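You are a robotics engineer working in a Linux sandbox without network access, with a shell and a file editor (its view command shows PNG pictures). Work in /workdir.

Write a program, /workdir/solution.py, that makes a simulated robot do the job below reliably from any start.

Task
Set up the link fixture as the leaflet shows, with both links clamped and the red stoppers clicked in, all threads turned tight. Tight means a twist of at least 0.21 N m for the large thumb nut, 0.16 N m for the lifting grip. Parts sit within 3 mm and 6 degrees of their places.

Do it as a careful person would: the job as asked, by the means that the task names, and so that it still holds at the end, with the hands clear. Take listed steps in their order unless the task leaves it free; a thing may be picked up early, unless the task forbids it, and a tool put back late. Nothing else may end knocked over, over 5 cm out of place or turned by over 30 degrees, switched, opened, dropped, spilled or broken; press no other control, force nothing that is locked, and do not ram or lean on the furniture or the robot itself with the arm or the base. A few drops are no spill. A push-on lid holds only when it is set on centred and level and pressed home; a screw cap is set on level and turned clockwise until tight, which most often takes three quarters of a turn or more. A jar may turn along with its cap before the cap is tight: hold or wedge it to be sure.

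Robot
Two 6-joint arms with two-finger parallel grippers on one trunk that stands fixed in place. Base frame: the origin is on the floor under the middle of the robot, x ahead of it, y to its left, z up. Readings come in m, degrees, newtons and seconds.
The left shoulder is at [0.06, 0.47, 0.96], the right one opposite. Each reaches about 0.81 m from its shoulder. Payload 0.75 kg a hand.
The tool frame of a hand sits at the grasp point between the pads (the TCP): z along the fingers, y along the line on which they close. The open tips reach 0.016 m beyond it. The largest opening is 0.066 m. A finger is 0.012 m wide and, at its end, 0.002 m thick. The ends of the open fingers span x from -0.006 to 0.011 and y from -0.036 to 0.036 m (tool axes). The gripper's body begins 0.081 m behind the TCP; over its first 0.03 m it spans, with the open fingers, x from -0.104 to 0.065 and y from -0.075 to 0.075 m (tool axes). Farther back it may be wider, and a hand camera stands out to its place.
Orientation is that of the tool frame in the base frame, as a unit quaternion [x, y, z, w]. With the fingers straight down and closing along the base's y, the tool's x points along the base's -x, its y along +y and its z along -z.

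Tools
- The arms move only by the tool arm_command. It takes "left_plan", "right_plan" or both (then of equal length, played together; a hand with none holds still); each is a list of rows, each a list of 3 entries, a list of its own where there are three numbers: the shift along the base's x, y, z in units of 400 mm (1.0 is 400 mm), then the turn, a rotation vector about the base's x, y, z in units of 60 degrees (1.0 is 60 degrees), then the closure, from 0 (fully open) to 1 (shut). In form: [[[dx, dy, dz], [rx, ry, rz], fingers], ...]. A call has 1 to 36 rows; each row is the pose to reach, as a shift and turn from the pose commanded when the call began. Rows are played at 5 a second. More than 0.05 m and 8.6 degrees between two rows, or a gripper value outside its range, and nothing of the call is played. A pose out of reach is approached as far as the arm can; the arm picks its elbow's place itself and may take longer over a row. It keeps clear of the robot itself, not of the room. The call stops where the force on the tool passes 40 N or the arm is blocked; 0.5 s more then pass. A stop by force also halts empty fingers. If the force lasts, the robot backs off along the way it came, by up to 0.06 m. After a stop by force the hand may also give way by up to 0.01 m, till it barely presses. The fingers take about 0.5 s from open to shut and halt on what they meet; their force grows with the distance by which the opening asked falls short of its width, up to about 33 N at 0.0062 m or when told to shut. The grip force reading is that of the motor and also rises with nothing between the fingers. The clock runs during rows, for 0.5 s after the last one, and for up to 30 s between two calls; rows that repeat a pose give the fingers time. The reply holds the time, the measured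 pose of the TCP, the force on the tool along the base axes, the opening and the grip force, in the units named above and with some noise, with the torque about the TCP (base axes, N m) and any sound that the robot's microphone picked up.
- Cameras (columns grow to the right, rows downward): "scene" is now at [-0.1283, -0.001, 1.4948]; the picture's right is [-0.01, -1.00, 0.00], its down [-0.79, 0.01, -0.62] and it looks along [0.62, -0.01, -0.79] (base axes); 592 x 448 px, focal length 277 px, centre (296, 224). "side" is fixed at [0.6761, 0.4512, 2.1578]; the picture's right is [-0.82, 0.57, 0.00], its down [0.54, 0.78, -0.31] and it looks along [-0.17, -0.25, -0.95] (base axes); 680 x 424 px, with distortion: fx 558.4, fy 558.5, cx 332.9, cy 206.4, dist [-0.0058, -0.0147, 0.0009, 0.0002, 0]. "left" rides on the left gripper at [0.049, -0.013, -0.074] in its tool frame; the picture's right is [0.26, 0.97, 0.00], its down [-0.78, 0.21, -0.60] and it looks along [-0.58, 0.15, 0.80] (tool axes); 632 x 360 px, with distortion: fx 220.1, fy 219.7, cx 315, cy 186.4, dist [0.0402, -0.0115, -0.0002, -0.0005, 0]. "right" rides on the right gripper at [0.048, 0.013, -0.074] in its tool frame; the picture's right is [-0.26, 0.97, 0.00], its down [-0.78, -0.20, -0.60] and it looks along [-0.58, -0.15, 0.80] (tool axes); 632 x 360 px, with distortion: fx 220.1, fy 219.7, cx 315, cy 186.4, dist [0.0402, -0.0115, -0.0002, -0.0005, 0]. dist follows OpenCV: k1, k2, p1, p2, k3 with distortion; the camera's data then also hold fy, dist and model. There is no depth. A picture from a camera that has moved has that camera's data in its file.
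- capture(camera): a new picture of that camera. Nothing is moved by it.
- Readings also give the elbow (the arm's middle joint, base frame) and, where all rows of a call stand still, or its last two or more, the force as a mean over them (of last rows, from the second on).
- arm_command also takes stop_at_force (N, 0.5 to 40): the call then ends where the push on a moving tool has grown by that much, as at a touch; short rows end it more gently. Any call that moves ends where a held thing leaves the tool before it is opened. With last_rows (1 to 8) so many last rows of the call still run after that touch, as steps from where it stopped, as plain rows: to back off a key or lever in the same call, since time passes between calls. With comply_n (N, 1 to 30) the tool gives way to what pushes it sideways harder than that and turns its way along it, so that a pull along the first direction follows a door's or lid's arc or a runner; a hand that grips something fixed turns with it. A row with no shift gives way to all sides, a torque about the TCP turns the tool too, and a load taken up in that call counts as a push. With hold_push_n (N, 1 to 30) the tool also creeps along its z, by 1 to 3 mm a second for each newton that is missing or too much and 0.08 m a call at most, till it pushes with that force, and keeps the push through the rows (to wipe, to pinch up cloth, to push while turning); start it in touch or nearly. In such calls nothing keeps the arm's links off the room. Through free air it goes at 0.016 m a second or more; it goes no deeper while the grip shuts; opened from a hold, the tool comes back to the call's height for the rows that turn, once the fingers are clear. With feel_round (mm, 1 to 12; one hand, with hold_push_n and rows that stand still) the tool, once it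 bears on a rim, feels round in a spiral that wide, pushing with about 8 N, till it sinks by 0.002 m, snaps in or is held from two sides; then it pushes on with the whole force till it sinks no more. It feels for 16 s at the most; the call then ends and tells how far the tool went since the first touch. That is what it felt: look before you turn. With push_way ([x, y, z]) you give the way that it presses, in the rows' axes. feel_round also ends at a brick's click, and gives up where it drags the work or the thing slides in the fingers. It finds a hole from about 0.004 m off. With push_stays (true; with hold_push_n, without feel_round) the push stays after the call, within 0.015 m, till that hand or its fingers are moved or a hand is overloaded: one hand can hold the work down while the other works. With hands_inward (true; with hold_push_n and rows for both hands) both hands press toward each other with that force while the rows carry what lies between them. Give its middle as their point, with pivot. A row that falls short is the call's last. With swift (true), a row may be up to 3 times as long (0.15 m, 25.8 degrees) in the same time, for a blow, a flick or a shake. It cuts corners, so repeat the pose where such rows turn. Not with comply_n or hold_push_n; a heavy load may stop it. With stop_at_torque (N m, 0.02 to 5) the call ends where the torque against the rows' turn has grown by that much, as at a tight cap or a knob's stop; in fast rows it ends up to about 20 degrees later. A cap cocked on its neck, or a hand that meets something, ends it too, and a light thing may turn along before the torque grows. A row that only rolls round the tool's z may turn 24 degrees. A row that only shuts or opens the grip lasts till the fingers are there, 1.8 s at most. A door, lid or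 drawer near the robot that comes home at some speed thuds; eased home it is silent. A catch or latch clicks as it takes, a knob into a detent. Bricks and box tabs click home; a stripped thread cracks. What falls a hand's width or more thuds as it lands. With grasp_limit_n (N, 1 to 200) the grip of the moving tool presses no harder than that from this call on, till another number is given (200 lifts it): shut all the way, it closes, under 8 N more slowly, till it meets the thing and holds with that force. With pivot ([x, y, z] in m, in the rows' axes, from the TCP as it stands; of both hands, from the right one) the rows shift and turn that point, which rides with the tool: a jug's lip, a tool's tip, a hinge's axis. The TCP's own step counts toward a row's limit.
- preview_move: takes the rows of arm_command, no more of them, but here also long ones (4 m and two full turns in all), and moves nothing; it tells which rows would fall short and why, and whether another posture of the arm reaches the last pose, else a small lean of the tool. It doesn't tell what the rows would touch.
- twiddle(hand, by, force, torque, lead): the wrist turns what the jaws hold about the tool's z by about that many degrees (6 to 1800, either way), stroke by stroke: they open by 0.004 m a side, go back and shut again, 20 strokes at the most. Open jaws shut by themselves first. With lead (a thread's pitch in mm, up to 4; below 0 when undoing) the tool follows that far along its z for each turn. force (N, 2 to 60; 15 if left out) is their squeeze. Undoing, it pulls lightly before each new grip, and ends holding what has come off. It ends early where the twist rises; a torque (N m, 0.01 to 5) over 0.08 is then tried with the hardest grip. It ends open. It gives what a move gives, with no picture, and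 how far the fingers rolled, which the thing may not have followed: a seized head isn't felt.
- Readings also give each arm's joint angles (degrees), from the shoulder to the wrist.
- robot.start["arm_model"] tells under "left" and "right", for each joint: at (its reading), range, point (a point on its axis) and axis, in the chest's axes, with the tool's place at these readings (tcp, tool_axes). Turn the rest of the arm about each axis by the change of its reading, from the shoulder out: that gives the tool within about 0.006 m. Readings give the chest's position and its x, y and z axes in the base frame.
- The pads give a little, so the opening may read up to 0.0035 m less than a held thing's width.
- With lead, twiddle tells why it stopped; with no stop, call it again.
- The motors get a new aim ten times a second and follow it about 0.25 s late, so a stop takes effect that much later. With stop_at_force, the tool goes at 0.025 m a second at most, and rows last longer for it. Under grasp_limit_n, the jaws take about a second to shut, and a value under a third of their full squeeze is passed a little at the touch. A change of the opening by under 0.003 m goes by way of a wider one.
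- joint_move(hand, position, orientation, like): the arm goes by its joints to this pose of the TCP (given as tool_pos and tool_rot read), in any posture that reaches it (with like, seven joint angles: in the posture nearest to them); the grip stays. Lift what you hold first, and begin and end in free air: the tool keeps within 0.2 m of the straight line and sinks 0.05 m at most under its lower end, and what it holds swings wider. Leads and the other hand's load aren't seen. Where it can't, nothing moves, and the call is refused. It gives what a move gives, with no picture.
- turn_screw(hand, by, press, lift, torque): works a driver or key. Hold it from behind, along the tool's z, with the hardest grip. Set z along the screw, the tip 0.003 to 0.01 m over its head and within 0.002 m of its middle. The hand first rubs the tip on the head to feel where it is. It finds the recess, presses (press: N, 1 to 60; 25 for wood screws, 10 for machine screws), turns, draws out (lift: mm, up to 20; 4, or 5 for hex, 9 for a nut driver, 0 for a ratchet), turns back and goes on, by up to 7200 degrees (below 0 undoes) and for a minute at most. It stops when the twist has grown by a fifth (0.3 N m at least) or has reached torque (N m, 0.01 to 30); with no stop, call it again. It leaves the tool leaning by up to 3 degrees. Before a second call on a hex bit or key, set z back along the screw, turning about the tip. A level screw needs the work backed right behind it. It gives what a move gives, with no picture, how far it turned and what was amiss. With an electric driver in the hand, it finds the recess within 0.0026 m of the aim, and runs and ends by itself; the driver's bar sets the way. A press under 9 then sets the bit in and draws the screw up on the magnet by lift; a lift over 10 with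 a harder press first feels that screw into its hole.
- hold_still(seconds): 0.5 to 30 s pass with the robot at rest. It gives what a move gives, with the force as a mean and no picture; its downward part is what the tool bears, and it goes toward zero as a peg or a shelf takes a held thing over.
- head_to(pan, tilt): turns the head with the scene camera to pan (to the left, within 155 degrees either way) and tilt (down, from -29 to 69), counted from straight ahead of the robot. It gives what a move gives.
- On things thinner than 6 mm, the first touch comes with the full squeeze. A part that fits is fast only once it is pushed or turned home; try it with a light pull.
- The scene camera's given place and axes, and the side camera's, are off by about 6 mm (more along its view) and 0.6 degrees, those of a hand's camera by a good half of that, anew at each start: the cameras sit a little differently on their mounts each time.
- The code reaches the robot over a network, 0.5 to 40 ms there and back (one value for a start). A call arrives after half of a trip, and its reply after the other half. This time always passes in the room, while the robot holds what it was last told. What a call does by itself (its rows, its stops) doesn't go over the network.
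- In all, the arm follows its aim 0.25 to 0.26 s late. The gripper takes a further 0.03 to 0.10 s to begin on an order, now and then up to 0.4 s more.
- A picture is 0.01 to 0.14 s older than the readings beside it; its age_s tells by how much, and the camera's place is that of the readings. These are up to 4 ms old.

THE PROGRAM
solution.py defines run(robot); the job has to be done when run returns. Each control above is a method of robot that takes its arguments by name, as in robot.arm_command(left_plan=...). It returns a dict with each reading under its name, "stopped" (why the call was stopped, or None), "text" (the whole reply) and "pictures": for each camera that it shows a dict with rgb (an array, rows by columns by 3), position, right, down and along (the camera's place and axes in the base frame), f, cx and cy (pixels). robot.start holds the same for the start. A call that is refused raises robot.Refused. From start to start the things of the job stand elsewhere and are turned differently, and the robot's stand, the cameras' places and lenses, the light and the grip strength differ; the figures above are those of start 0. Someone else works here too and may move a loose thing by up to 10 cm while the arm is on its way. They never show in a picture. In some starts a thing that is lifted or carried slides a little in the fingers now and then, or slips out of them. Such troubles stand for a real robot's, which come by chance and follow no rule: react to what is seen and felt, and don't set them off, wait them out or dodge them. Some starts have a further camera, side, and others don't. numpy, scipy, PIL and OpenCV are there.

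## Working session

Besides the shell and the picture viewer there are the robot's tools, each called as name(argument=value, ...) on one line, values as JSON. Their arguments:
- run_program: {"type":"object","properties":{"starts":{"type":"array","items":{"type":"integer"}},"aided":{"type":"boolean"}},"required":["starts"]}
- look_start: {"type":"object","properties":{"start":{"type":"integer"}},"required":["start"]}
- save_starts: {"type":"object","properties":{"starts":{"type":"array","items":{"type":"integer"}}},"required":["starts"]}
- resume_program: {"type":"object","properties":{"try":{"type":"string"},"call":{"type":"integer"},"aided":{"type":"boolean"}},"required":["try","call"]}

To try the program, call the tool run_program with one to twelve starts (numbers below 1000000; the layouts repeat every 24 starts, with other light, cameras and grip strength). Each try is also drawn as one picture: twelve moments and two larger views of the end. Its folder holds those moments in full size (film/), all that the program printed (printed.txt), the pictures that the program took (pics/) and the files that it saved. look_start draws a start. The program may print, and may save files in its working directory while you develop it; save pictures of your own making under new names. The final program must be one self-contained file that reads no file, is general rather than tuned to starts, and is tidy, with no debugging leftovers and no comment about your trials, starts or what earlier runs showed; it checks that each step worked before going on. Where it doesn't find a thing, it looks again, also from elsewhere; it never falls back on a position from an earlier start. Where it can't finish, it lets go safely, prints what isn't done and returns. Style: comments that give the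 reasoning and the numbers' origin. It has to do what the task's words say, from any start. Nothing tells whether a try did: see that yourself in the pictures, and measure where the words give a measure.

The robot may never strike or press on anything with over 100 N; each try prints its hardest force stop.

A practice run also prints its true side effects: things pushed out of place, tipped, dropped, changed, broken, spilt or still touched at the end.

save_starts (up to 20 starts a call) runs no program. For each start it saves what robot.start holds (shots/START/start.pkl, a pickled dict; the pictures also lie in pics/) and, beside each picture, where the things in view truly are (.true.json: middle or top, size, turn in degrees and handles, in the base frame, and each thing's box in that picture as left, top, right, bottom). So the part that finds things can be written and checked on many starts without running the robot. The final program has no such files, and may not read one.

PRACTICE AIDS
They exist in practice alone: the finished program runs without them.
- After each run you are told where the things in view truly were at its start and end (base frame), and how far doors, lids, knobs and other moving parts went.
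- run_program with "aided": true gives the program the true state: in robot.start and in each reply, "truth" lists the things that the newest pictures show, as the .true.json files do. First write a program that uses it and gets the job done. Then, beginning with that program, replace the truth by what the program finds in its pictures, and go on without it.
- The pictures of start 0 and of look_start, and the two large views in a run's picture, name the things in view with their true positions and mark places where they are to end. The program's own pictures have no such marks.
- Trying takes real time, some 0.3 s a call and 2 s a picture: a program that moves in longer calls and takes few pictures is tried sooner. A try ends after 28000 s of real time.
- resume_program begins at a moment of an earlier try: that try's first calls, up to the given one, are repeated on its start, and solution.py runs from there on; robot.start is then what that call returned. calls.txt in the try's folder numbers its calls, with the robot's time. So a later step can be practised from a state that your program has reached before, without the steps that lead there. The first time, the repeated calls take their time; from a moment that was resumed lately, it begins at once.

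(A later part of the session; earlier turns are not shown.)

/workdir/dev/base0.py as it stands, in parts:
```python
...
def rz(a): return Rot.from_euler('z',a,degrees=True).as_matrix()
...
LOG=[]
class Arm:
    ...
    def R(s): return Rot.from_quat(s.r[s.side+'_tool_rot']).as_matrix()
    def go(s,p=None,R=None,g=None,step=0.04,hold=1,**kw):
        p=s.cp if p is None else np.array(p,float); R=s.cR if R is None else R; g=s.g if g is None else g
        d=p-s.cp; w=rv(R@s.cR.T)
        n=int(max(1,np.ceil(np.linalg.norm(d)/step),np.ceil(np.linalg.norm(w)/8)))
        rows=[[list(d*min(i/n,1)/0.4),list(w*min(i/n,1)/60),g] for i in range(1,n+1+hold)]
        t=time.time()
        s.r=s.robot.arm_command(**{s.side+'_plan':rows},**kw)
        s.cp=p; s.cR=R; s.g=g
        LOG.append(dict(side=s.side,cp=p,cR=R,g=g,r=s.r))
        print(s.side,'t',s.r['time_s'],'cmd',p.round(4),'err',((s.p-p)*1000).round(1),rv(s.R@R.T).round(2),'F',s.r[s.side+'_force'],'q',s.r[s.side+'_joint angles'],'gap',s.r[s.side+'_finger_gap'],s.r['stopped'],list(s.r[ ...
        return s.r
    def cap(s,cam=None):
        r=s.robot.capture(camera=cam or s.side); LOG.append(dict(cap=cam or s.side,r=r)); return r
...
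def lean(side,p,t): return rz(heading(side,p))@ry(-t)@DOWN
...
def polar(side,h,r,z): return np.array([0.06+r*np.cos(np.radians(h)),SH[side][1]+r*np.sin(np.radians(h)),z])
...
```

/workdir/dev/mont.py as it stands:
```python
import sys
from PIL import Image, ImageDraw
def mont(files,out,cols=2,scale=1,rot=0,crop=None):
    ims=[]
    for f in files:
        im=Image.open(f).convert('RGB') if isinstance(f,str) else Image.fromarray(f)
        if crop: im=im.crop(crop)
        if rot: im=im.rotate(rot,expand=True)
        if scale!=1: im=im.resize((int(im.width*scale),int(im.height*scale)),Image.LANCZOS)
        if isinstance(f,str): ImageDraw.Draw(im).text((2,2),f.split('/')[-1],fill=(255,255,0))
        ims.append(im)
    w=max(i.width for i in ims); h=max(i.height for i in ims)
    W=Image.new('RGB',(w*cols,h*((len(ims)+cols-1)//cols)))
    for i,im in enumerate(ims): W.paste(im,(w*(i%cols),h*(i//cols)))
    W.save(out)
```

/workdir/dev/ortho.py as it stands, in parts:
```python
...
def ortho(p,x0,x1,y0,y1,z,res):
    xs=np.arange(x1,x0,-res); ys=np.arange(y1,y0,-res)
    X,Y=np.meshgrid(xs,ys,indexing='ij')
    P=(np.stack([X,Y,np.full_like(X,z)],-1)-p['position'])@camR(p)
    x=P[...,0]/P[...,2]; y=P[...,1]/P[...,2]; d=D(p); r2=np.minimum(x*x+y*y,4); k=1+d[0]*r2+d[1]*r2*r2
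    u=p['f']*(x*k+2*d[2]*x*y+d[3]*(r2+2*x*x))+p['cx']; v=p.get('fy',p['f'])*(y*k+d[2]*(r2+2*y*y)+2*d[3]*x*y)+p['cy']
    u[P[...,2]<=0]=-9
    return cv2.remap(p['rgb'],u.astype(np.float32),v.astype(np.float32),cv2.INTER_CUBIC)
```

View /workdir/pics/a.png

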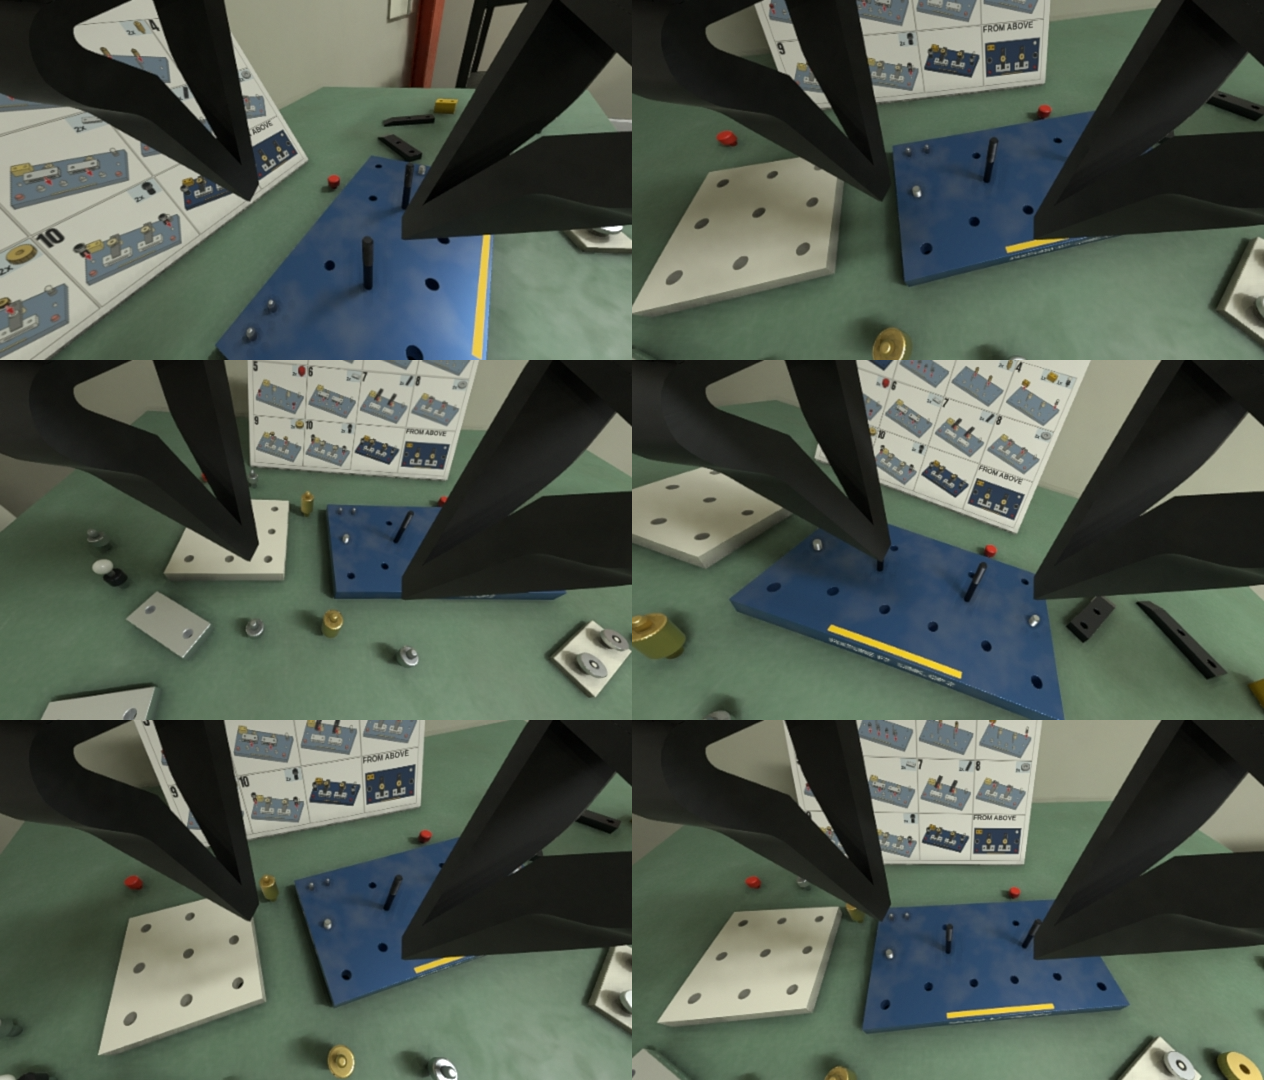

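```bash
mkdir -p /workdir/src && cd /workdir/src && cat > a_math.py <<'E'
import cv2
import numpy as np
from scipy.spatial import ConvexHull
from scipy.spatial.transform import Rotation

# ----------------------------------------------------------------------------
# Geometry. Lengths are in mm and angles in degrees; a pose is a 4 x 4 matrix.
# ----------------------------------------------------------------------------

UP = np.array([0.0, 0.0, 1.0])


def shift(x=0.0, y=0.0, z=0.0):
    pose = np.eye(4)
    pose[:3, 3] = x, y, z
    return pose


def turn(x=0.0, y=0.0, z=0.0):
    """The pose that turns by this rotation vector."""
    pose = np.eye(4)
    pose[:3, :3] = cv2.Rodrigues(np.radians([x, y, z]))[0]
    return pose


def inverse(pose):
    back = np.eye(4)
    back[:3, :3] = pose[:3, :3].T
    back[:3, 3] = -pose[:3, 3] @ pose[:3, :3]
    return back


def apply(pose, points):
    return np.asarray(points, float) @ pose[:3, :3].T + pose[:3, 3]


def rotation_vector(pose):
    return Rotation.from_matrix(pose[:3, :3]).as_rotvec(degrees=True)


def motion(step):
    """The pose for six numbers: a shift, then a rotation vector."""
    return shift(*step[:3]) @ turn(*step[3:])


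def step_of(pose):
    return np.r_[pose[:3, 3], rotation_vector(pose)]


def about(point, pose):
    """The same motion, but with its turn about this point."""
    return shift(*point) @ pose @ shift(*-np.asarray(point, float))


def unit(vectors):
    vectors = np.asarray(vectors, float)
    return vectors / (np.linalg.norm(vectors, axis=-1, keepdims=True) + 1e-12)


def bearing(vector):
    return np.degrees(np.arctan2(vector[1], vector[0]))


def angle_between(a, b):
    return np.degrees(np.arccos(np.clip(unit(a) @ unit(b), -1, 1)))


def wrap(angle, period=360.0):
    return (angle + period / 2) % period - period / 2


def swing(a, b):
    """The shortest turn that takes direction a to direction b."""
    return turn(*unit(np.cross(a, b)) * angle_between(a, b))


E
cat > b_shape.py <<'E'
# ----------------------------------------------------------------------------
# Shapes: unions of convex pieces, with points strung along their edges.
# ----------------------------------------------------------------------------

def ring(radius, z, x=0.0, y=0.0, count=32):
    angles = np.arange(count) * 2 * np.pi / count
    return np.c_[x + radius * np.cos(angles), y + radius * np.sin(angles), np.full(count, z)]


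def lathe(*profile, x=0.0, y=0.0):
    """The corners of a turned piece, from its (radius, height) pairs."""
    return np.vstack([ring(radius, z, x, y) for radius, z in profile])


def box(length, width, bottom, top):
    return np.array([(x * length / 2, y * width / 2, z)
                     for x in (-1, 1) for y in (-1, 1) for z in (bottom, top)])


class Shape:
    """Convex pieces, plus marks: closed level lines such as the rims of holes.

    A mark is seen from above if its points run anticlockwise, else from below.
    """

    def __init__(self, pieces, marks=(), spacing=1.2):
        self.pieces = [np.asarray(piece, float) for piece in pieces]
        self.corners = np.vstack(self.pieces)
        self.middle = (self.corners.min(0) + self.corners.max(0)) / 2
        self.radius = np.linalg.norm(self.corners - self.middle, axis=1).max()
        self.planes = []
        rows = []

        def string(a, b, face, other, outward):
            length = np.linalg.norm(b - a)
            count = max(1, round(length / spacing))
            for along in (np.arange(count) + 0.5) / count:
                rows.append(np.r_[a + (b - a) * along, (b - a) / length, face, other,
                                  outward, length / count])

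        for piece in self.pieces:
            hull = ConvexHull(piece)
            self.planes.append(np.unique(hull.equations.round(5), axis=0))
            normals = hull.equations[:, :3]
            for face, k in zip(*np.nonzero(hull.neighbors > np.arange(len(normals))[:, None])):
                other = hull.neighbors[face, k]
                if normals[face] @ normals[other] < 0.99999:
                    a, b = piece[np.delete(hull.simplices[face], k)]
                    string(a, b, normals[face], normals[other], normals[face] + normals[other])
        solid_rows = len(rows)
        for mark in marks:
            normal = unit(np.cross(mark[1] - mark[0], mark[2] - mark[1]))
            for a, b in zip(mark, np.roll(mark, -1, axis=0)):
                string(a, b, normal, normal, np.cross(normal, b - a))
        rows = np.array(rows)
        self.points, self.tangents, self.faces, self.others = np.split(rows[:, :12], 4, axis=1)
        self.outward, self.lengths = unit(rows[:, 12:15]), rows[:, 15]
        self.marked = np.arange(len(rows)) >= solid_rows
        # Faces that meet at over 50 degrees are lit differently enough to show their edge.
        self.sharp = (np.sum(self.faces * self.others, axis=1) < 0.64) | self.marked

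    def hides(self, points, eye, margin=0.0):
        """Which points lie behind or in this shape, grown by margin (all in its frame)."""
        hidden = np.zeros(len(points), bool)
        rays = points - eye
        nearest = np.clip(rays @ (self.middle - eye) / np.sum(rays * rays, axis=1), 0, 1)
        miss = np.linalg.norm(eye + rays * nearest[:, None] - self.middle, axis=1)
        near = np.flatnonzero(miss < self.radius + 2 * abs(margin))
        for planes in self.planes if len(near) else ():
            rate = rays[near] @ planes[:, :3].T + 1e-12
            cut = (margin - planes[:, :3] @ eye - planes[:, 3]) / rate
            enters = np.where(rate < 0, cut, 0).max(1).clip(0, None)
            leaves = np.where(rate > 0, cut, 1).min(1).clip(None, 1)
            hidden[near] |= enters < leaves
        return hidden

    def edges_seen(self, eye):
        """The numbers of the edge points seen from eye, and which are on the outline."""
        sight = eye - self.points
        front = np.sum(sight * self.faces, axis=1) > 0
        other = np.sum(sight * self.others, axis=1) > 0
        outline = front != other
        seen = np.flatnonzero(outline | (front & self.sharp))
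        seen = seen[~self.hides(self.points[seen], eye, -0.02)]
        return seen, outline[seen]


E
cat > d_fit.py <<'E'
# ----------------------------------------------------------------------------
# Pictures, and fitting a shape's edges to them.
# ----------------------------------------------------------------------------

def sample(image, pixels):
    """Bilinear lookup at an array of (column, row) pairs that has two leading axes."""
    return cv2.remap(image, pixels.astype(np.float32), None, cv2.INTER_LINEAR,
                     borderMode=cv2.BORDER_CONSTANT)


class View:
    """A picture with its lens, the camera's pose and the things that block its sight."""

    def __init__(self, picture):
        self.rgb = np.asarray(picture["rgb"], np.float32)
        self.size = np.array(self.rgb.shape[1::-1])
        self.focal = np.array([picture["f"], picture.get("fy", picture["f"])])
        self.centre = np.array([picture["cx"], picture["cy"]])
        self.dist = np.array(picture.get("dist", np.zeros(5)), float)
        axes = np.array([picture["right"], picture["down"], picture["along"]]).T
        self.pose = shift(*np.array(picture["position"]) * 1000)
        self.pose[:3, :3] = Rotation.from_matrix(axes).as_matrix()
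        self.blockers = []
        smooth = cv2.GaussianBlur(self.rgb, (0, 0), 0.6)
        self.slopes = [cv2.Scharr(smooth, cv2.CV_32F, *way, scale=1 / 32)
                       for way in ((1, 0), (0, 1))]
        # The slope that counts as half an edge: grain, plus a share of the brightness.
        self.faint = 1.5 + 0.035 * cv2.GaussianBlur(self.rgb.mean(2), (0, 0), 4)

    def project(self, points):
        local = apply(inverse(self.pose), points)
        depth = np.maximum(local[..., 2], 1.0)
        x, y = local[..., 0] / depth, local[..., 1] / depth
        k1, k2, p1, p2 = self.dist[:4]
        # The polynomial only holds up to the picture's corners.
        r2 = np.minimum(x * x + y * y, 3.2)
        gain = 1 + k1 * r2 + k2 * r2 * r2 + 2 * p1 * y.clip(-2, 2) + 2 * p2 * x.clip(-2, 2)
        return np.stack([x * gain + p2 * r2, y * gain + p1 * r2], -1) * self.focal + self.centre

    def on_level(self, pixels, z):
        """Where the rays through these pixels meet the level z (far off if they don't)."""
        flat = ((np.asarray(pixels, float) - self.centre) / self.focal).reshape(-1, 1, 2)
        flat = cv2.undistortPoints(flat, np.eye(3), self.dist).reshape(-1, 2)
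        rays = np.c_[flat, np.ones(len(flat))] @ self.pose[:3, :3].T
        return self.pose[:3, 3] + rays * (z - self.pose[2, 3]) / np.minimum(rays[:, 2:], -1e-3)

    def shows(self, points, blockers=(), margin=1.0):
        pixels = self.project(points)
        seen = np.all((pixels > 3) & (pixels < self.size - 4), axis=1)
        for shape, pose in [*self.blockers, *blockers]:
            back = inverse(pose)
            seen[seen] = ~shape.hides(apply(back, points[seen]), apply(back, self.pose[:3, 3]),
                                      margin)
        return seen

    def slope_across(self, pixels, normals):
        """The colour slope across each edge point's normal, and along its edge."""
        dx, dy = (sample(slope, pixels) for slope in self.slopes)
        nx, ny = normals[:, :1, None], normals[:, 1:, None]
        return (np.linalg.norm(dx * nx + dy * ny, axis=-1),
                np.linalg.norm(dy * nx - dx * ny, axis=-1))


class Trace:
    """The edges of a shape in a given pose, as a view should show them."""

    def __init__(self, view, shape, pose, blockers=()):
        seen, outline = shape.edges_seen(apply(inverse(pose), view.pose[:3, 3]))
        free = view.shows(apply(pose, shape.points[seen]), blockers)
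        self.share = free.mean() if len(free) else 0.0
        self.view, self.numbers, self.outline = view, seen[free], outline[free]
        self.local = shape.points[self.numbers]
        self.pixels = view.project(apply(pose, self.local))

        def drawn(directions):
            moved = apply(pose, self.local + 0.01 * directions[self.numbers])
            return (view.project(moved) - self.pixels) * 100

        along = drawn(shape.tangents)
        normals = unit(along)[:, ::-1] * (1, -1)
        outward = np.sum(normals * drawn(shape.outward), axis=1) > 0
        self.normals = np.where(outward[:, None], normals, -normals)
        # Blur ties neighbouring pixels together: 3 px of edge make one measurement.
        length = np.linalg.norm(along, axis=1) * shape.lengths[self.numbers]
        self.weights = np.minimum(length / 3, 1)

    def strength(self, offsets):
        """How clear an edge lies at these pixel offsets from each point (0 to 1); its slope."""
        across, along = self.view.slope_across(self.pixels[:, None] + offsets, self.normals)
        clear = np.maximum(across - along, 0) ** 2
        return clear / (clear + sample(self.view.faint, self.pixels[:, None]) ** 2), across

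    def slide(self, reach, stride=1.0):
        """The pixel shift, up to reach, at which the edges match best, and that match."""
        steps = np.arange(-(reach // stride), reach // stride + 1) * stride
        offsets = np.stack(np.meshgrid(steps, steps), -1).reshape(1, -1, 2)
        match = self.weights @ self.strength(offsets)[0] / self.weights.sum()
        best = np.argmax(match - 0.05 * np.sum(offsets[0] ** 2, axis=1) / reach ** 2)
        return offsets[0, best], match[best]

    def nearest_edges(self, reach):
        """For each point, how far along its normal the likeliest edge lies, and how clear."""
        steps = np.arange(-np.ceil(4 * reach) - 1, np.ceil(4 * reach) + 2) / 2
        clear, slope = self.strength(steps[None, :, None] * self.normals[:, None])
        before, here, after = slope[:, :-2], slope[:, 1:-1], slope[:, 2:]
        clear = clear[:, 1:-1] * ((here >= before) & (here > after))
        liking = clear * np.sqrt(here) * np.exp(-0.5 * (steps[1:-1] / reach) ** 2)
        best = np.arange(len(clear)), liking.argmax(1)
        bend = np.maximum(2 * here[best] - before[best] - after[best], 1e-6)
        fine = np.clip(0.25 * (after[best] - before[best]) / bend, -0.25, 0.25)
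        return steps[1:-1][best[1]] + fine, clear[best]


class Fit:
    """The pose of a shape that best explains the edges in some views.

    The pose may differ from guess by about sigma: three shifts and three turns in the
    axes of frame. Results: pose; match, the share of the visible edges that were found;
    seen, how many measurements that makes; information, the inverse covariance that the
    pictures alone give to those six numbers.
    """

    EDGE_NOISE = 0.5  # px; the scatter of edges round a true pose, with room for their bias

    def __init__(self, shape, views, guess, frame, sigma, blockers=(), start=None,
                 reaches=(3, 2, 1.4, 1, 0.8, 0.8)):
        prior = np.diag(1 / np.square(np.asarray(sigma, float)))
        within = inverse(frame) @ guess
        self.step = np.zeros(6)
        if start is not None:
            self.step = step_of(inverse(frame) @ start @ inverse(within))
        self.pose = frame @ motion(self.step) @ within
        self.match = self.seen = self.share = 0.0
        self.information = np.zeros((6, 6))
        for reach in reaches:
            traces = [Trace(view, shape, self.pose, blockers) for view in views]
            self.traces = [trace for trace in traces if len(trace.local) >= 5]
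            if not self.traces:
                self.match = self.seen = 0.0
                return
            nudged = [frame @ motion(self.step + 0.01 * way) @ within for way in np.eye(6)]
            rates = np.vstack([self.rates(trace, nudged) for trace in self.traces])
            gaps, clear = np.hstack([trace.nearest_edges(reach) for trace in self.traces])
            weights = np.hstack([trace.weights for trace in self.traces])
            left = gaps
            for _ in range(4):
                trust = weights * clear / (1 + (left / reach) ** 2) ** 2
                self.information = rates.T * trust @ rates / self.EDGE_NOISE ** 2
                pull = rates.T * trust @ gaps / self.EDGE_NOISE ** 2
                change = np.linalg.solve(self.information + prior, pull - prior @ self.step)
                left = gaps - rates @ change
            self.pull = pull + self.information @ self.step
            self.step = self.step + change
            self.pose = frame @ motion(self.step) @ within
            self.seen = np.sum(weights * clear * np.exp(-0.5 * (left / 0.8) ** 2))
            self.match = self.seen / weights.sum()
            self.share = max(trace.share for trace in self.traces)

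    @staticmethod
    def rates(trace, nudged):
        moved = trace.view.project(np.array([apply(pose, trace.local) for pose in nudged]))
        return np.sum((moved - trace.pixels) * trace.normals, axis=2).T * 100


E
cd ../dev; cat > lib.py <<'E'
import glob,pickle,json,sys,time
for _f in sorted(glob.glob('/workdir/src/[a-y]_*.py')): exec(compile(open(_f).read(),_f,'exec'),globals())
np.set_printoptions(precision=2,suppress=True,linewidth=200)
def overlay(view,items,scale=2,crop=None,rot=True,blockers=()):
    im=view.rgb.clip(0,255).astype(np.uint8)
    im=(255*(im/255.)**0.7).astype(np.uint8)
    im=cv2.resize(im,None,fx=scale,fy=scale,interpolation=cv2.INTER_CUBIC)
    cols=[(255,0,255),(0,255,255),(255,0,0),(0,255,0),(255,255,0)]
    for i,(s,T) in enumerate(items):
        t=Trace(view,s,T,blockers)
        for p in t.pixels: cv2.circle(im,tuple(np.round(((p+0.5)*scale-0.5)*16).astype(int)),10,cols[i%5],-1,cv2.LINE_AA,4)
    if crop is not None:
        x0,y0,x1,y1=(np.array(crop).astype(int)*scale).astype(int); M=np.float32([[1,0,-x0],[0,1,-y0]]); im=cv2.warpAffine(im,M,(int(x1-x0),int(y1-y0)))
    return np.ascontiguousarray(im[::-1,::-1]) if rot else im
from mont import mont
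E
cat > plate1.py <<'E'
from lib import *
def plate(g):
    L,W,H,r,px,py1,py2,sx,sy,hx,hy,bx,by,yx0,yx1,yy,tx,tr,th=g
    holes=[(px,py1),(px,py2),(px,-py1),(px,-py2),(sx,sy),(sx,-sy),(hx,hy),(hx,-hy),(bx,by)]
    return Shape([box(L,W,-H,0)]+[lathe((tr,-1),(tr,th-2),(tr-1.5,th),x=tx,y=y) for y in (hy,-hy)],[ring(r,0,x,y,24) for x,y in holes]+[np.array([(yx0,-yy,0),(yx1,-yy,0),(yx1,yy,0),(yx0,yy,0.)])],spacing=2.5)
g0=np.array([160,296,20,5,-43,79,25,-58,126,38,52,58,-124,-75,-69,60,1,4,52.])
def blue(v):
    s=cv2.GaussianBlur(v.rgb,(0,0),1); return (s[...,2]>1.3*s[...,0]+4)&(s[...,2]>s[...,1]*1.0)
def coarse(v,S,T0):
    # region search
    m=blue(v); s=cv2.GaussianBlur(v.rgb,(0,0),1); green=(s[...,1]>1.08*s[...,2])&(s[...,1]>1.05*s[...,0])&(s[...,1]>45)
    vv,uu=np.mgrid[2:360:5,2:632:5]; w=m[vv,uu].astype(float)-green[vv,uu]; k=w!=0
    P=v.on_level(np.c_[uu[k],vv[k]],752)[:,:2]; w=w[k]
    from scipy.optimize import minimize
    def f(x):
        q=(P-T0[:2,3]-x[:2])@turn(z=x[2]/3)[:2,:2]*(1+x[3]/200); d=np.maximum(abs(q[:,0])-85,abs(q[:,1])-152)
        return -(w*(1-np.tanh(d/6))).sum()+(x**2).sum()*0.02
    x=minimize(f,np.zeros(4),method='BFGS').x
    c=T0[:3,3]+[x[0],x[1],0]; e=v.pose[:3,3]; c=e+(c-e)*(1+x[3]/200)
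    return shift(*c)@turn(z=x[2]/3)
if __name__=='__main__':
  S=plate(g0); out=[]; ims=[]
  for s,c in ((5,(549,17)),(9,(545,14)),(17,(545,14))):
    L=pickle.load(open(f'../runs/005_start{s}/log.pkl','rb'))
    for i,l in enumerate(L):
        if l.get('cap') not in ('left','right'): continue
        side=l['cap']; p=l['r']['pictures'][side]; v=View(p); T0=shift(*c,760)
        st=coarse(v,S,T0); F=shift(*v.pose[:3,3])
        f=max([Fit(S,[v],T0,F,[10,10,10,3,3,3],start=st@shift(*o),reaches=(8,6,5,4,3,3,2,1.4,1,.8,.8)) for o in ((0,0,0),(0,0,8),(0,0,-8),(8,0,0),(-8,0,0))],key=lambda f:f.seen)
        out.append(dict(s=s,side=side,i=i,pic=p,r=L[i-1]['r'],pose=f.pose,match=f.match,seen=f.seen))
        if i%16==1: print(s,side,i,f.step,round(f.match,2),round(f.seen))
        if s==9 and len(ims)<4: ims.append(overlay(v,[(S,f.pose)],1))
  pickle.dump(out,open('plate1.pkl','wb')); mont(ims,'../pics/a.png',2)
E
export OMP_NUM_THREADS=1 OPENBLAS_NUM_THREADS=1; time python3 plate1.py | head -32
```

```text
5 left 17 [-2.51  1.81  4.2  -3.4   1.21  5.5 ] 0.44 266
5 left 33 [-7.34  9.26  1.09 -3.98  0.63  3.87] 0.48 240
5 left 49 [-2.04 -1.67  3.47 -3.1   2.04  6.63] 0.35 192
5 left 65 [-17.48   1.67 -10.03  -3.78  -3.39   5.76] 0.38 189
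5 left 81 [-5.94 -2.86 -2.43 -3.18  0.08  6.51] 0.36 197
5 left 97 [ 2.15  1.15  6.87 -3.62  3.58  6.  ] 0.41 202
5 left 113 [-1.99  2.96  5.38 -4.06  2.61  5.49] 0.49 248
9 left 17 [ 3.95  2.4   6.49 -2.26  0.77  0.12] 0.53 339
9 left 33 [ 4.22  2.55  6.49 -2.09  1.13 -0.28] 0.54 275
9 left 49 [ 6.34  1.89  8.55 -1.24  1.77  1.11] 0.4 208
9 left 65 [ 3.6   3.67  3.06 -1.49  0.24  0.81] 0.36 205
9 left 81 [ 2.78  4.79  6.48 -1.82  0.75  0.48] 0.54 295
9 left 97 [ 2.94  4.56  6.78 -1.71  0.68  0.55] 0.6 281
9 left 113 [ 2.97  4.61  6.83 -1.72  0.74  0.51] 0.59 289
17 left 17 [ 1.94  0.62  0.18 -2.34 -2.14  2.27] 0.49 299
17 left 33 [ 1.36  0.34  0.41 -2.65 -1.87  2.27] 0.48 236
17 left 49 [ 2.09 -0.89  3.07 -2.78 -1.79  2.42] 0.5 285
17 left 65 [ 1.3   0.77 -6.74 -2.83 -4.06  2.22] 0.4 235
17 left 81 [ 2.29 -0.79  2.6  -2.78 -1.83  2.39] 0.48 275
17 left 97 [ 2.48 -1.07  3.74 -2.76 -1.62  2.45] 0.57 298
17 left 113 [ 2.28 -0.87  3.71 -2.79 -1.64  2.44] 0.56 294
real	0m58.901s
user	0m58.035s
sys	0m0.582s
```

View /workdir/pics/a.png

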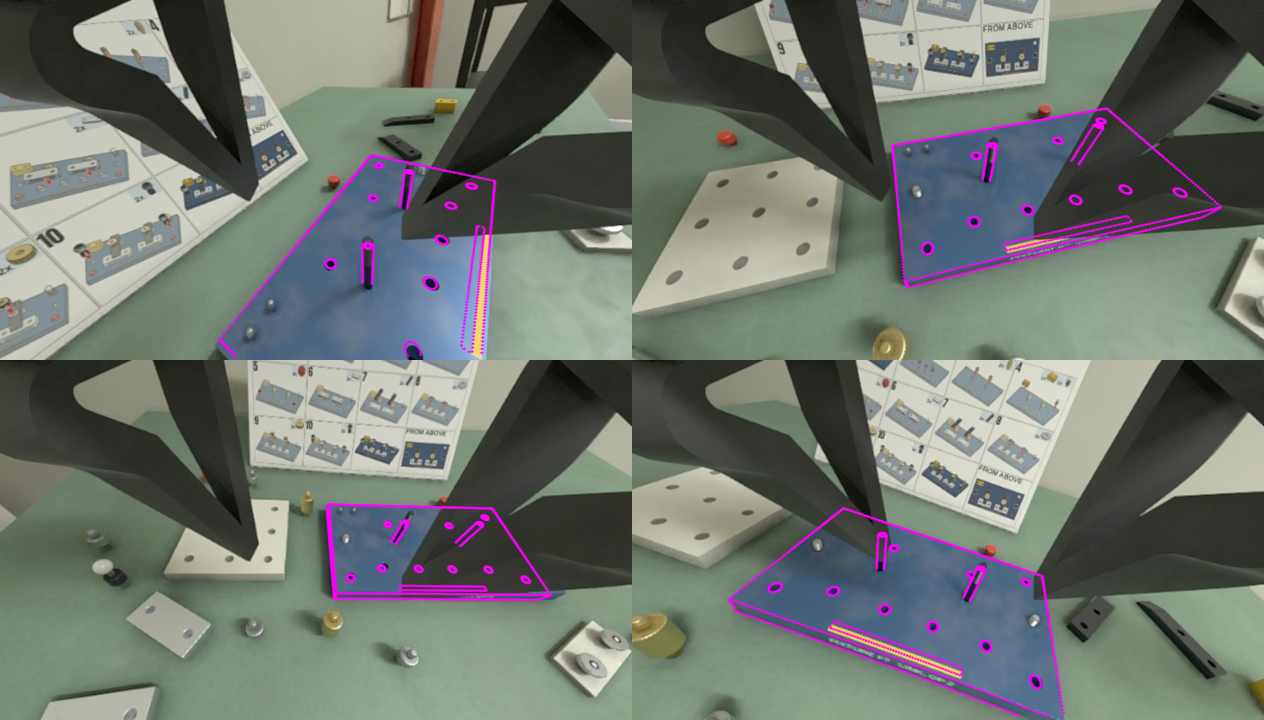

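```bash
cd /workdir && sed -i "s/^        print(s.side,'t'/        say(s.side,'t'/; s/,list(s.r\['pictures'\]),round(time.time()-t,2))/,kw,[x for x in s.r['text'].split(chr(10)) if not x.startswith(('left','right','chest','head','time'))])/" dev/base0.py && cat >> dev/base0.py <<'E'
def say(*a): print(*a,file=open('say.txt','a'))
E
cat dev/base0.py > solution.py; cat >> solution.py <<'E'
def run(robot):
    t0=time.time()
    L=Arm(robot,'left'); R=Arm(robot,'right')
    for A,sg in ((L,-1),(R,1)):
        p=polar(A.side,sg*15,0.55,1.1); A.go(p,lean(A.side,p,60))
        for g in (0,0.25,0.5,0.75,0.9,1,0):
            A.go(g=g,hold=3); A.cap()
    p=np.array([0.45,0.03,1.0]); L.go(p,lean('left',p,45))
    p=np.array([0.36,-0.10,1.0]); R.go(p,lean('right',p,60)); R.cap(); L.cap()
    p=np.array([0.45,0.03,1.0]); L.go(p,rz(15)@lean('left',p,45),g=0.7); R.cap()
    L.go(p,lean('left',p,45)@rz(90)); R.cap()
    L.go(p,lean('left',p,45)@rz(-90)); R.cap()
    for A,sg in ((L,-1),(R,1)):
        p=polar(A.side,0,0.35,1.0); A.go(p,lean(A.side,p,0))
    A=R; p=np.array([0.70,-0.35,0.90]); RR=lean('right',p,25)
    A.go(p,RR,g=0.8); A.go(p-[0,0,0.11])
    for i in range(10): A.go(A.cp+[0,0,-1e-5],hold=0)
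    for i in range(10): A.go(A.cp+[0,0,-1e-5],hold=5)
    for i in range(10): A.go(A.cp+[0,0,-0.002],hold=0)
    A.go(hold=10,hold_push_n=5,push_way=[0,0,-1]); A.cap()
    A.go(hold=5); 
    A.go(hold=10,hold_push_n=15,push_way=[0,0,-1]); A.cap()
    A.go(hold=5)
    A.go(hold=10,hold_push_n=15,push_way=[0,0,-1],push_stays=True); A.cap()
    for i in range(10): A.go(A.cp+[0,0,0.005],hold=0)
    A.go(A.cp+[0,0,-0.07],step=0.003,stop_at_force=4); A.cap()
    A.go(hold=5)
    for i in range(8): A.go(A.cp+[0,0,-0.004],hold=0)
    A.cap()
    for i in range(14): A.go(A.cp+[0,0,0.005],hold=0)
    A.go(hold=5,hold_push_n=10,push_way=[0,0,-1],feel_round=3)
    A.go(hold=5)
    A.go(A.cp+[0,0,0.1])
    pickle.dump(LOG,open('log.pkl','wb')); print('wall',t0,time.time()-t0)
E
```

```text
(no output)
```

run_program(starts=[0,5])

```text
start 0: the program ran to its end; ended at 139 s after 121 calls; force stops 0; side effects: none; picture: runs/006_start0/film.png
truly, at the start (base frame, m): locating pin middle [0.348, 0.277, 0.758], turned -37.0 degrees; locating pin middle [0.63, 0.438, 0.758], turned -116.0 degrees; locating pin middle [0.441, 0.415, 0.758], turned 56.0 degrees; locating pin middle [0.437, 0.166, 0.758], turned 56.0 degrees; heel post middle [0.464, 0.362, 0.766], turned 22.0 degrees; heel post middle [0.388, 0.092, 0.766], turned 90.0 degrees; datum ball pin middle [0.352, 0.038, 0.765], turned -39.0 degrees; setting block middle [0.442, -0.359, 0.752], turned 158.0 degrees; milled link middle [0.532, 0.508, 0.748], turned -14.0 degrees; fixture strap middle [0.361, -0.051, 0.746], turned 23.0 degrees; thick washer middle [0.389, -0.19, 0.758], turned -89.0 degrees; milled link middle [0.73, 0.36, 0.748], turned -77.0 degrees; fixture strap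 middle [0.597, -0.308, 0.746], turned 161.0 degrees; thick washer middle [0.39, -0.246, 0.758], turned -89.0 degrees; chip stopper middle [0.706, 0.166, 0.749], turned 132.0 degrees; chip stopper middle [0.442, -0.054, 0.749], turned -8.0 degrees
truly, at the end (base frame, m): locating pin middle [0.348, 0.277, 0.758], turned -37.0 degrees; locating pin middle [0.63, 0.438, 0.758], turned -116.0 degrees; locating pin middle [0.441, 0.415, 0.758], turned 56.0 degrees; locating pin middle [0.437, 0.166, 0.758], turned 56.0 degrees; heel post middle [0.464, 0.362, 0.766], turned 22.0 degrees; heel post middle [0.388, 0.092, 0.766], turned 90.0 degrees; datum ball pin middle [0.352, 0.038, 0.765], turned -39.0 degrees; setting block middle [0.442, -0.359, 0.752], turned 158.0 degrees; milled link middle [0.532, 0.508, 0.748], turned -14.0 degrees; fixture strap middle [0.361, -0.051, 0.746], turned 23.0 degrees; thick washer middle [0.389, -0.19, 0.758], turned -89.0 degrees; milled link middle [0.73, 0.36, 0.748], turned -77.0 degrees; fixture strap middle [0.597, -0.308, 0.746], turned 161.0 degrees; thick washer middle [0.39, -0.246, 0.758], turned -89.0 degrees; chip stopper middle [0.706, 0.166, 0.749], turned 132.0 degrees; chip stopper middle [0.442, -0.054, 0.749], turned -8.0 degrees
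wall 1797941108.4111881 151.18379855155945

start 5: the program ran to its end; ended at 150 s after 121 calls; force stops 0; side effects: none; picture: runs/006_start5/film.png
truly, at the start (base frame, m): locating pin middle [0.464, 0.408, 0.758], turned 62.0 degrees; locating pin middle [0.428, 0.211, 0.758], turned -8.0 degrees; locating pin middle [0.438, 0.078, 0.758], turned 91.0 degrees; locating pin middle [0.639, 0.195, 0.758], turned 114.0 degrees; heel post middle [0.462, 0.341, 0.766], turned 128.0 degrees; heel post middle [0.493, 0.503, 0.766], turned 47.0 degrees; datum ball pin middle [0.429, 0.118, 0.765], turned -179.0 degrees; setting block middle [0.502, -0.339, 0.752], turned -59.0 degrees; milled link middle [0.37, -0.032, 0.748], turned 11.0 degrees; fixture strap middle [0.557, -0.451, 0.746], turned 103.0 degrees; thick washer middle [0.533, -0.205, 0.758], turned -85.0 degrees; milled link middle [0.373, 0.209, 0.748], turned -107.0 degrees; fixture strap middle [0.393, -0.28, 0.746], turned -132.0 degrees; thick washer middle [0.537, -0.261, 0.758], turned -85.0 degrees; chip stopper middle [0.49, 0.204, 0.749], turned 107.0 degrees; chip stopper middle [0.432, 0.16, 0.749], turned -142.0 degrees
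truly, at the end (base frame, m): locating pin middle [0.464, 0.408, 0.758], turned 62.0 degrees; locating pin middle [0.428, 0.211, 0.758], turned -8.0 degrees; locating pin middle [0.438, 0.078, 0.758], turned 91.0 degrees; locating pin middle [0.639, 0.195, 0.758], turned 114.0 degrees; heel post middle [0.462, 0.341, 0.766], turned 128.0 degrees; heel post middle [0.493, 0.503, 0.766], turned 47.0 degrees; datum ball pin middle [0.429, 0.118, 0.765], turned -179.0 degrees; setting block middle [0.502, -0.339, 0.752], turned -59.0 degrees; milled link middle [0.37, -0.032, 0.748], turned 11.0 degrees; fixture strap middle [0.557, -0.451, 0.746], turned 103.0 degrees; thick washer middle [0.533, -0.205, 0.758], turned -85.0 degrees; milled link middle [0.373, 0.209, 0.748], turned -107.0 degrees; fixture strap middle [0.393, -0.28, 0.746], turned -132.0 degrees; thick washer middle [0.537, -0.261, 0.758], turned -85.0 degrees; chip stopper middle [0.49, 0.204, 0.749], turned 107.0 degrees; chip stopper middle [0.432, 0.16, 0.749], turned -142.0 degrees
wall 1797941108.7827702 159.29688429832458
```

```bash
cd /workdir; grep -o "gap [0-9.]*" runs/006_start0/say.txt | head -16 | tr '\n' ' '; echo; tail -n +24 runs/006_start0/say.txt | sed 's/^right t //; s/cmd \[ *[-0-9.]* *[-0-9.]* *//; s/gap [0-9.]* //; s/None {} \[\]//; s/ q \[.*[0-9]\] \([A-Nt-z]\)/ \1/; s/ q \[.*\] $//' | tr -s ' '; cd dev; python3 -c "
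from mont import *
import glob
f=sorted(glob.glob('../runs/006_start0/pics/*right.png'))[1:]
mont([f[i] for i in (0,2,3,5,7,8,9,10)],'../pics/a.png',2,1,180)
import numpy as np
im=np.array(Image.open('../pics/a.png')); Image.fromarray((255*(im/255.)**0.55).astype('uint8')).save('../pics/a.png')"
```

```text
gap 0.0659 gap 0.0659 gap 0.0501 gap 0.0329 gap 0.016 gap 0.0061 gap 0.0 gap 0.0658 gap 0.0658 gap 0.0658 gap 0.0498 gap 0.0332 gap 0.0169 gap 0.0059 gap 0.0 gap 0.0658 
47.9 0.9 ] err [-339.5 244.5 105. ] [ 18.5 -28.94 39.38] F [-2.8, -2.1, -0.6]
48.8 0.79] err [-339. 245. 211.4] [ 18.33 -28.69 39.46] F [-1.5, -1.4, 0.8]
49.5 0.79] err [-338.9 245.1 211.2] [ 18.3 -28.69 39.56] F [-1.2, -1.7, 0.3]
50.2 0.79] err [-338.8 245.2 211.3] [ 18.3 -28.69 39.56] F [-2.7, -1.6, 0.2]
51.0 0.79] err [-338.6 245.3 211.5] [ 18.3 -28.69 39.56] F [-1.5, -2.0, 0.0]
51.7 0.79] err [-338.5 245.4 211.6] [ 18.3 -28.69 39.56] F [-1.4, -1.4, 0.3]
52.4 0.79] err [-338.3 245.5 212. ] [ 18.3 -28.69 39.56] F [-2.8, -2.1, 0.2]
53.2 0.7899] err [-338.2 245.5 212.1] [ 18.3 -28.69 39.56] F [-1.4, -0.7, 1.0]
53.9 0.7899] err [-338.2 245.6 212.1] [ 18.3 -28.69 39.56] F [-1.3, -0.4, 0.2]
54.6 0.7899] err [-338.1 245.6 212.1] [ 18.3 -28.69 39.56] F [-1.9, -0.7, 0.4]
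55.4 0.7899] err [-338.1 245.6 212.1] [ 18.3 -28.69 39.56] F [-1.3, -1.0, 0.4]
56.1 0.7899] err [-338. 245.6 212.1] [ 18.3 -28.69 39.56] F [-2.1, -0.8, 0.1]
57.9 0.7899] err [-337.9 245.6 212.1] [ 18.3 -28.69 39.56] F [-0.9, -0.7, 0.1]
59.6 0.7899] err [-337.8 245.6 212. ] [ 18.3 -28.69 39.56] F [-0.8, -0.9, -0.1]
61.3 0.7899] err [-337.8 245.6 211.9] [ 18.3 -28.69 39.56] F [-0.7, -0.3, 0.8]
63.1 0.7899] err [-337.7 245.7 211.8] [ 18.22 -28.71 39.44] F [-0.3, -0.3, -0.1]
64.8 0.7899] err [-337.7 245.7 211.7] [ 18.33 -28.69 39.46] F [-1.3, -0.1, -0.2]
66.5 0.7898] err [-337.6 245.7 211.7] [ 18.33 -28.69 39.46] F [-0.8, -0.4, 0.0]
68.3 0.7898] err [-337.5 245.7 211.7] [ 18.33 -28.69 39.46] F [-1.5, -0.6, 0.0]
70.0 0.7898] err [-337.5 245.7 211.6] [ 18.33 -28.69 39.46] F [-0.8, -0.2, -0.4]
71.7 0.7898] err [-337.5 245.7 211.5] [ 18.33 -28.69 39.46] F [-0.7, -0.5, 0.0]
73.5 0.7898] err [-337.4 245.7 211.5] [ 18.33 -28.69 39.46] F [-0.7, -1.0, -0.9]
74.2 0.7878] err [-337.4 245.8 213.5] [ 18.19 -28.7 39.54] F [-1.3, -1.7, 1.4]
75.0 0.7858] err [-337.4 246. 215. ] [ 18.29 -28.73 39.71] F [0.1, -1.9, 0.4]
75.7 0.7838] err [-337.3 246.3 217. ] [ 18.05 -28.91 39.8 ] F [-0.1, -0.8, -0.2]
76.4 0.7818] err [-337.1 246.3 216.9] [ 18.15 -28.59 39.66] F [-0.5, -0.8, 0.7]
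77.2 0.7798] err [-336.8 246.5 216.9] [ 17.89 -28.51 39.74] F [-1.4, -0.4, 1.0]
78.0 0.7778] err [-336.9 246.5 217.7] [ 17.85 -28.66 39.98] F [-0.1, -0.8, 0.3]
78.7 0.7758] err [-336.9 246.1 217.8] [ 17.85 -28.66 39.98] F [0.0, 0.5, 0.3]
79.5 0.7738] err [-337. 245.4 218.3] [ 17.86 -28.51 39.85] F [-1.4, 0.5, 0.5]
80.2 0.7718] err [-336.7 245.3 218.7] [ 17.98 -28.34 39.74] F [-0.7, 0.9, 1.7]
80.9 0.7698] err [-337. 245.3 219. ] [ 17.93 -28.28 40.01] F [-0.7, 1.0, 0.4]
83.7 0.7698] err [-335.9 244.5 184.8] [ 18.01 -28.35 39.63] F [-0.3, 0.7, 2.6] None {'hold_push_n': 5, 'push_way': [0, 0, -1]} []
85.4 0.7698] err [-336.3 244.4 183.7] [ 17.98 -28.34 39.74] F [-0.1, 1.1, 1.4]
88.2 0.7698] err [-336.1 244.4 118. ] [ 18.77 -27.91 38.65] F [0.8, 0.2, 2.1] None {'hold_push_n': 15, 'push_way': [0, 0, -1]} []
89.9 0.7698] err [-336.4 244.6 117.2] [ 18.77 -27.91 38.65] F [0.3, -0.5, 1.4]
92.5 0.7698] err [-338.3 243.8 60.5] [ 19.26 -26.8 38.59] F [-0.8, -1.1, 1.8] None {'hold_push_n': 15, 'push_way': [0, 0, -1], 'push_stays': True} []
93.2 0.7748] err [-338.6 243.5 54.8] [ 18.97 -26.57 38.64] F [1.9, -0.3, -0.6]
94.0 0.7798] err [-339.8 241.7 46.8] [ 18.5 -25.82 38.76] F [0.7, 1.3, -2.6]
94.7 0.7848] err [-339.8 241.6 44.6] [ 18.25 -25.7 38.69] F [1.3, 0.9, -3.2]
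95.5 0.7898] err [-339.3 241.9 45.7] [ 18.38 -25.99 38.87] F [0.8, 1.5, -2.7]
96.2 0.7948] err [-338.8 241.7 46.5] [ 18.28 -25.96 38.7 ] F [1.6, 0.5, -3.3]
96.9 0.7998] err [-338. 241.6 46.2] [ 18.34 -26.07 38.48] F [2.3, 1.3, -2.8]
97.7 0.8048] err [-338.3 241.9 46.4] [ 18.24 -26.04 38.31] F [2.6, 1.2, -3.2]
98.4 0.8098] err [-338.6 241.4 45.2] [ 18.21 -26.04 38.41] F [1.6, 1.8, -2.7]
99.1 0.8148] err [-338.8 241.3 46.3] [ 18.06 -26.09 38.65] F [0.5, 1.1, -3.8]
99.9 0.8198] err [-339.1 240.9 44. ] [ 17.76 -25.9 38.85] F [0.4, 0.2, -2.9]
105.4 0.7498] err [-340. 244.1 59.8] [ 19.36 -26.17 37.7 ] F [-1.3, -3.1, 2.0] None {'stop_at_force': 4} []
107.2 0.7498] err [-339.7 244.5 60.1] [ 19.47 -26.16 37.72] F [-0.3, -2.3, 1.8]
107.9 0.7458] err [-340.1 244.2 60.6] [ 19.49 -26.31 37.75] F [-0.2, -2.5, 1.7]
108.6 0.7418] err [-340.4 244.2 58.8] [ 19.47 -26.05 37.74] F [0.0, -3.0, 2.9]
109.4 0.7378] err [-340.7 244.1 60. ] [ 19.58 -26.14 37.74] F [0.2, -1.5, 1.8]
110.1 0.7338] err [-341.6 243.7 59.6] [ 19.47 -26.05 37.74] F [-0.9, -2.1, 1.7]
110.8 0.7298] err [-341.5 243.9 59.5] [ 19.58 -25.93 37.77] F [-1.0, -1.5, 1.9]
111.6 0.7258] err [-341.3 244.2 60.3] [ 19.58 -25.93 37.77] F [-1.4, -1.3, 2.1]
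112.3 0.7218] err [-341.4 244.7 59.5] [ 19.58 -25.93 37.77] F [-1.2, -2.8, 2.0]
113.1 0.7178] err [-341.5 244.4 59.4] [ 19.69 -25.92 37.79] F [-1.3, -1.7, 2.8]
113.8 0.7228] err [-341.7 244.3 53.6] [ 19.55 -25.78 37.75] F [0.1, -2.3, -0.2]
114.6 0.7278] err [-342.4 243.3 46.8] [ 19.11 -25.14 37.74] F [1.3, 1.4, -2.6]
115.3 0.7328] err [-341.3 244.2 47.3] [ 19.21 -25.28 37.89] F [0.4, 0.9, -3.6]
116.0 0.7378] err [-341.5 243.9 48.7] [ 19.13 -25.3 37.77] F [0.7, 1.7, -4.5]
116.9 0.7428] err [-341.3 243.9 47.4] [ 19.11 -25.4 37.86] F [1.4, 1.6, -3.4]
117.6 0.7478] err [-341.1 243.7 48.9] [ 19.16 -25.45 37.8 ] F [1.4, 1.9, -4.3]
118.3 0.7528] err [-341.1 243.5 48.3] [ 19.11 -25.4 37.86] F [1.0, 1.6, -2.4]
119.1 0.7578] err [-340.7 244. 48.4] [ 19.03 -25.52 37.72] F [1.8, 2.7, -3.5]
119.8 0.7628] err [-340.5 243.7 46.8] [ 18.88 -25.43 37.82] F [1.7, 3.0, -3.0]
120.6 0.7678] err [-340.6 244.1 46.7] [ 19.07 -25.83 37.77] F [1.8, 0.6, -3.4]
121.3 0.7728] err [-339.7 242.7 46. ] [ 18.49 -25.72 38.77] F [0.7, 2.2, -3.5]
122.0 0.7778] err [-338. 242.3 46.9] [ 18.56 -25.94 38.53] F [2.1, 2.0, -2.5]
122.8 0.7828] err [-338.1 242.2 45.5] [ 18.43 -25.8 38.49] F [2.1, 1.9, -2.8]
123.5 0.7878] err [-337.9 242.6 46.7] [ 18.42 -26.05 38.6 ] F [1.4, 1.3, -3.4]
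136.0 0.7878] err [-337.4 243. 35.5] [ 19.43 -26.8 38.4 ] F [-0.7, -0.3, 1.0] None {'hold_push_n': 10, 'push_way': [0, 0, -1], 'feel_round': 3} []
137.8 0.7878] err [-337.4 242.9 35.4] [ 19.43 -26.8 38.4 ] F [0.4, -0.9, 1.8]
139.1 0.8878] err [-338.8 240. 19.1] [ 16.85 -26.49 40.05] F [-0.4, 0.8, -3.6]
```

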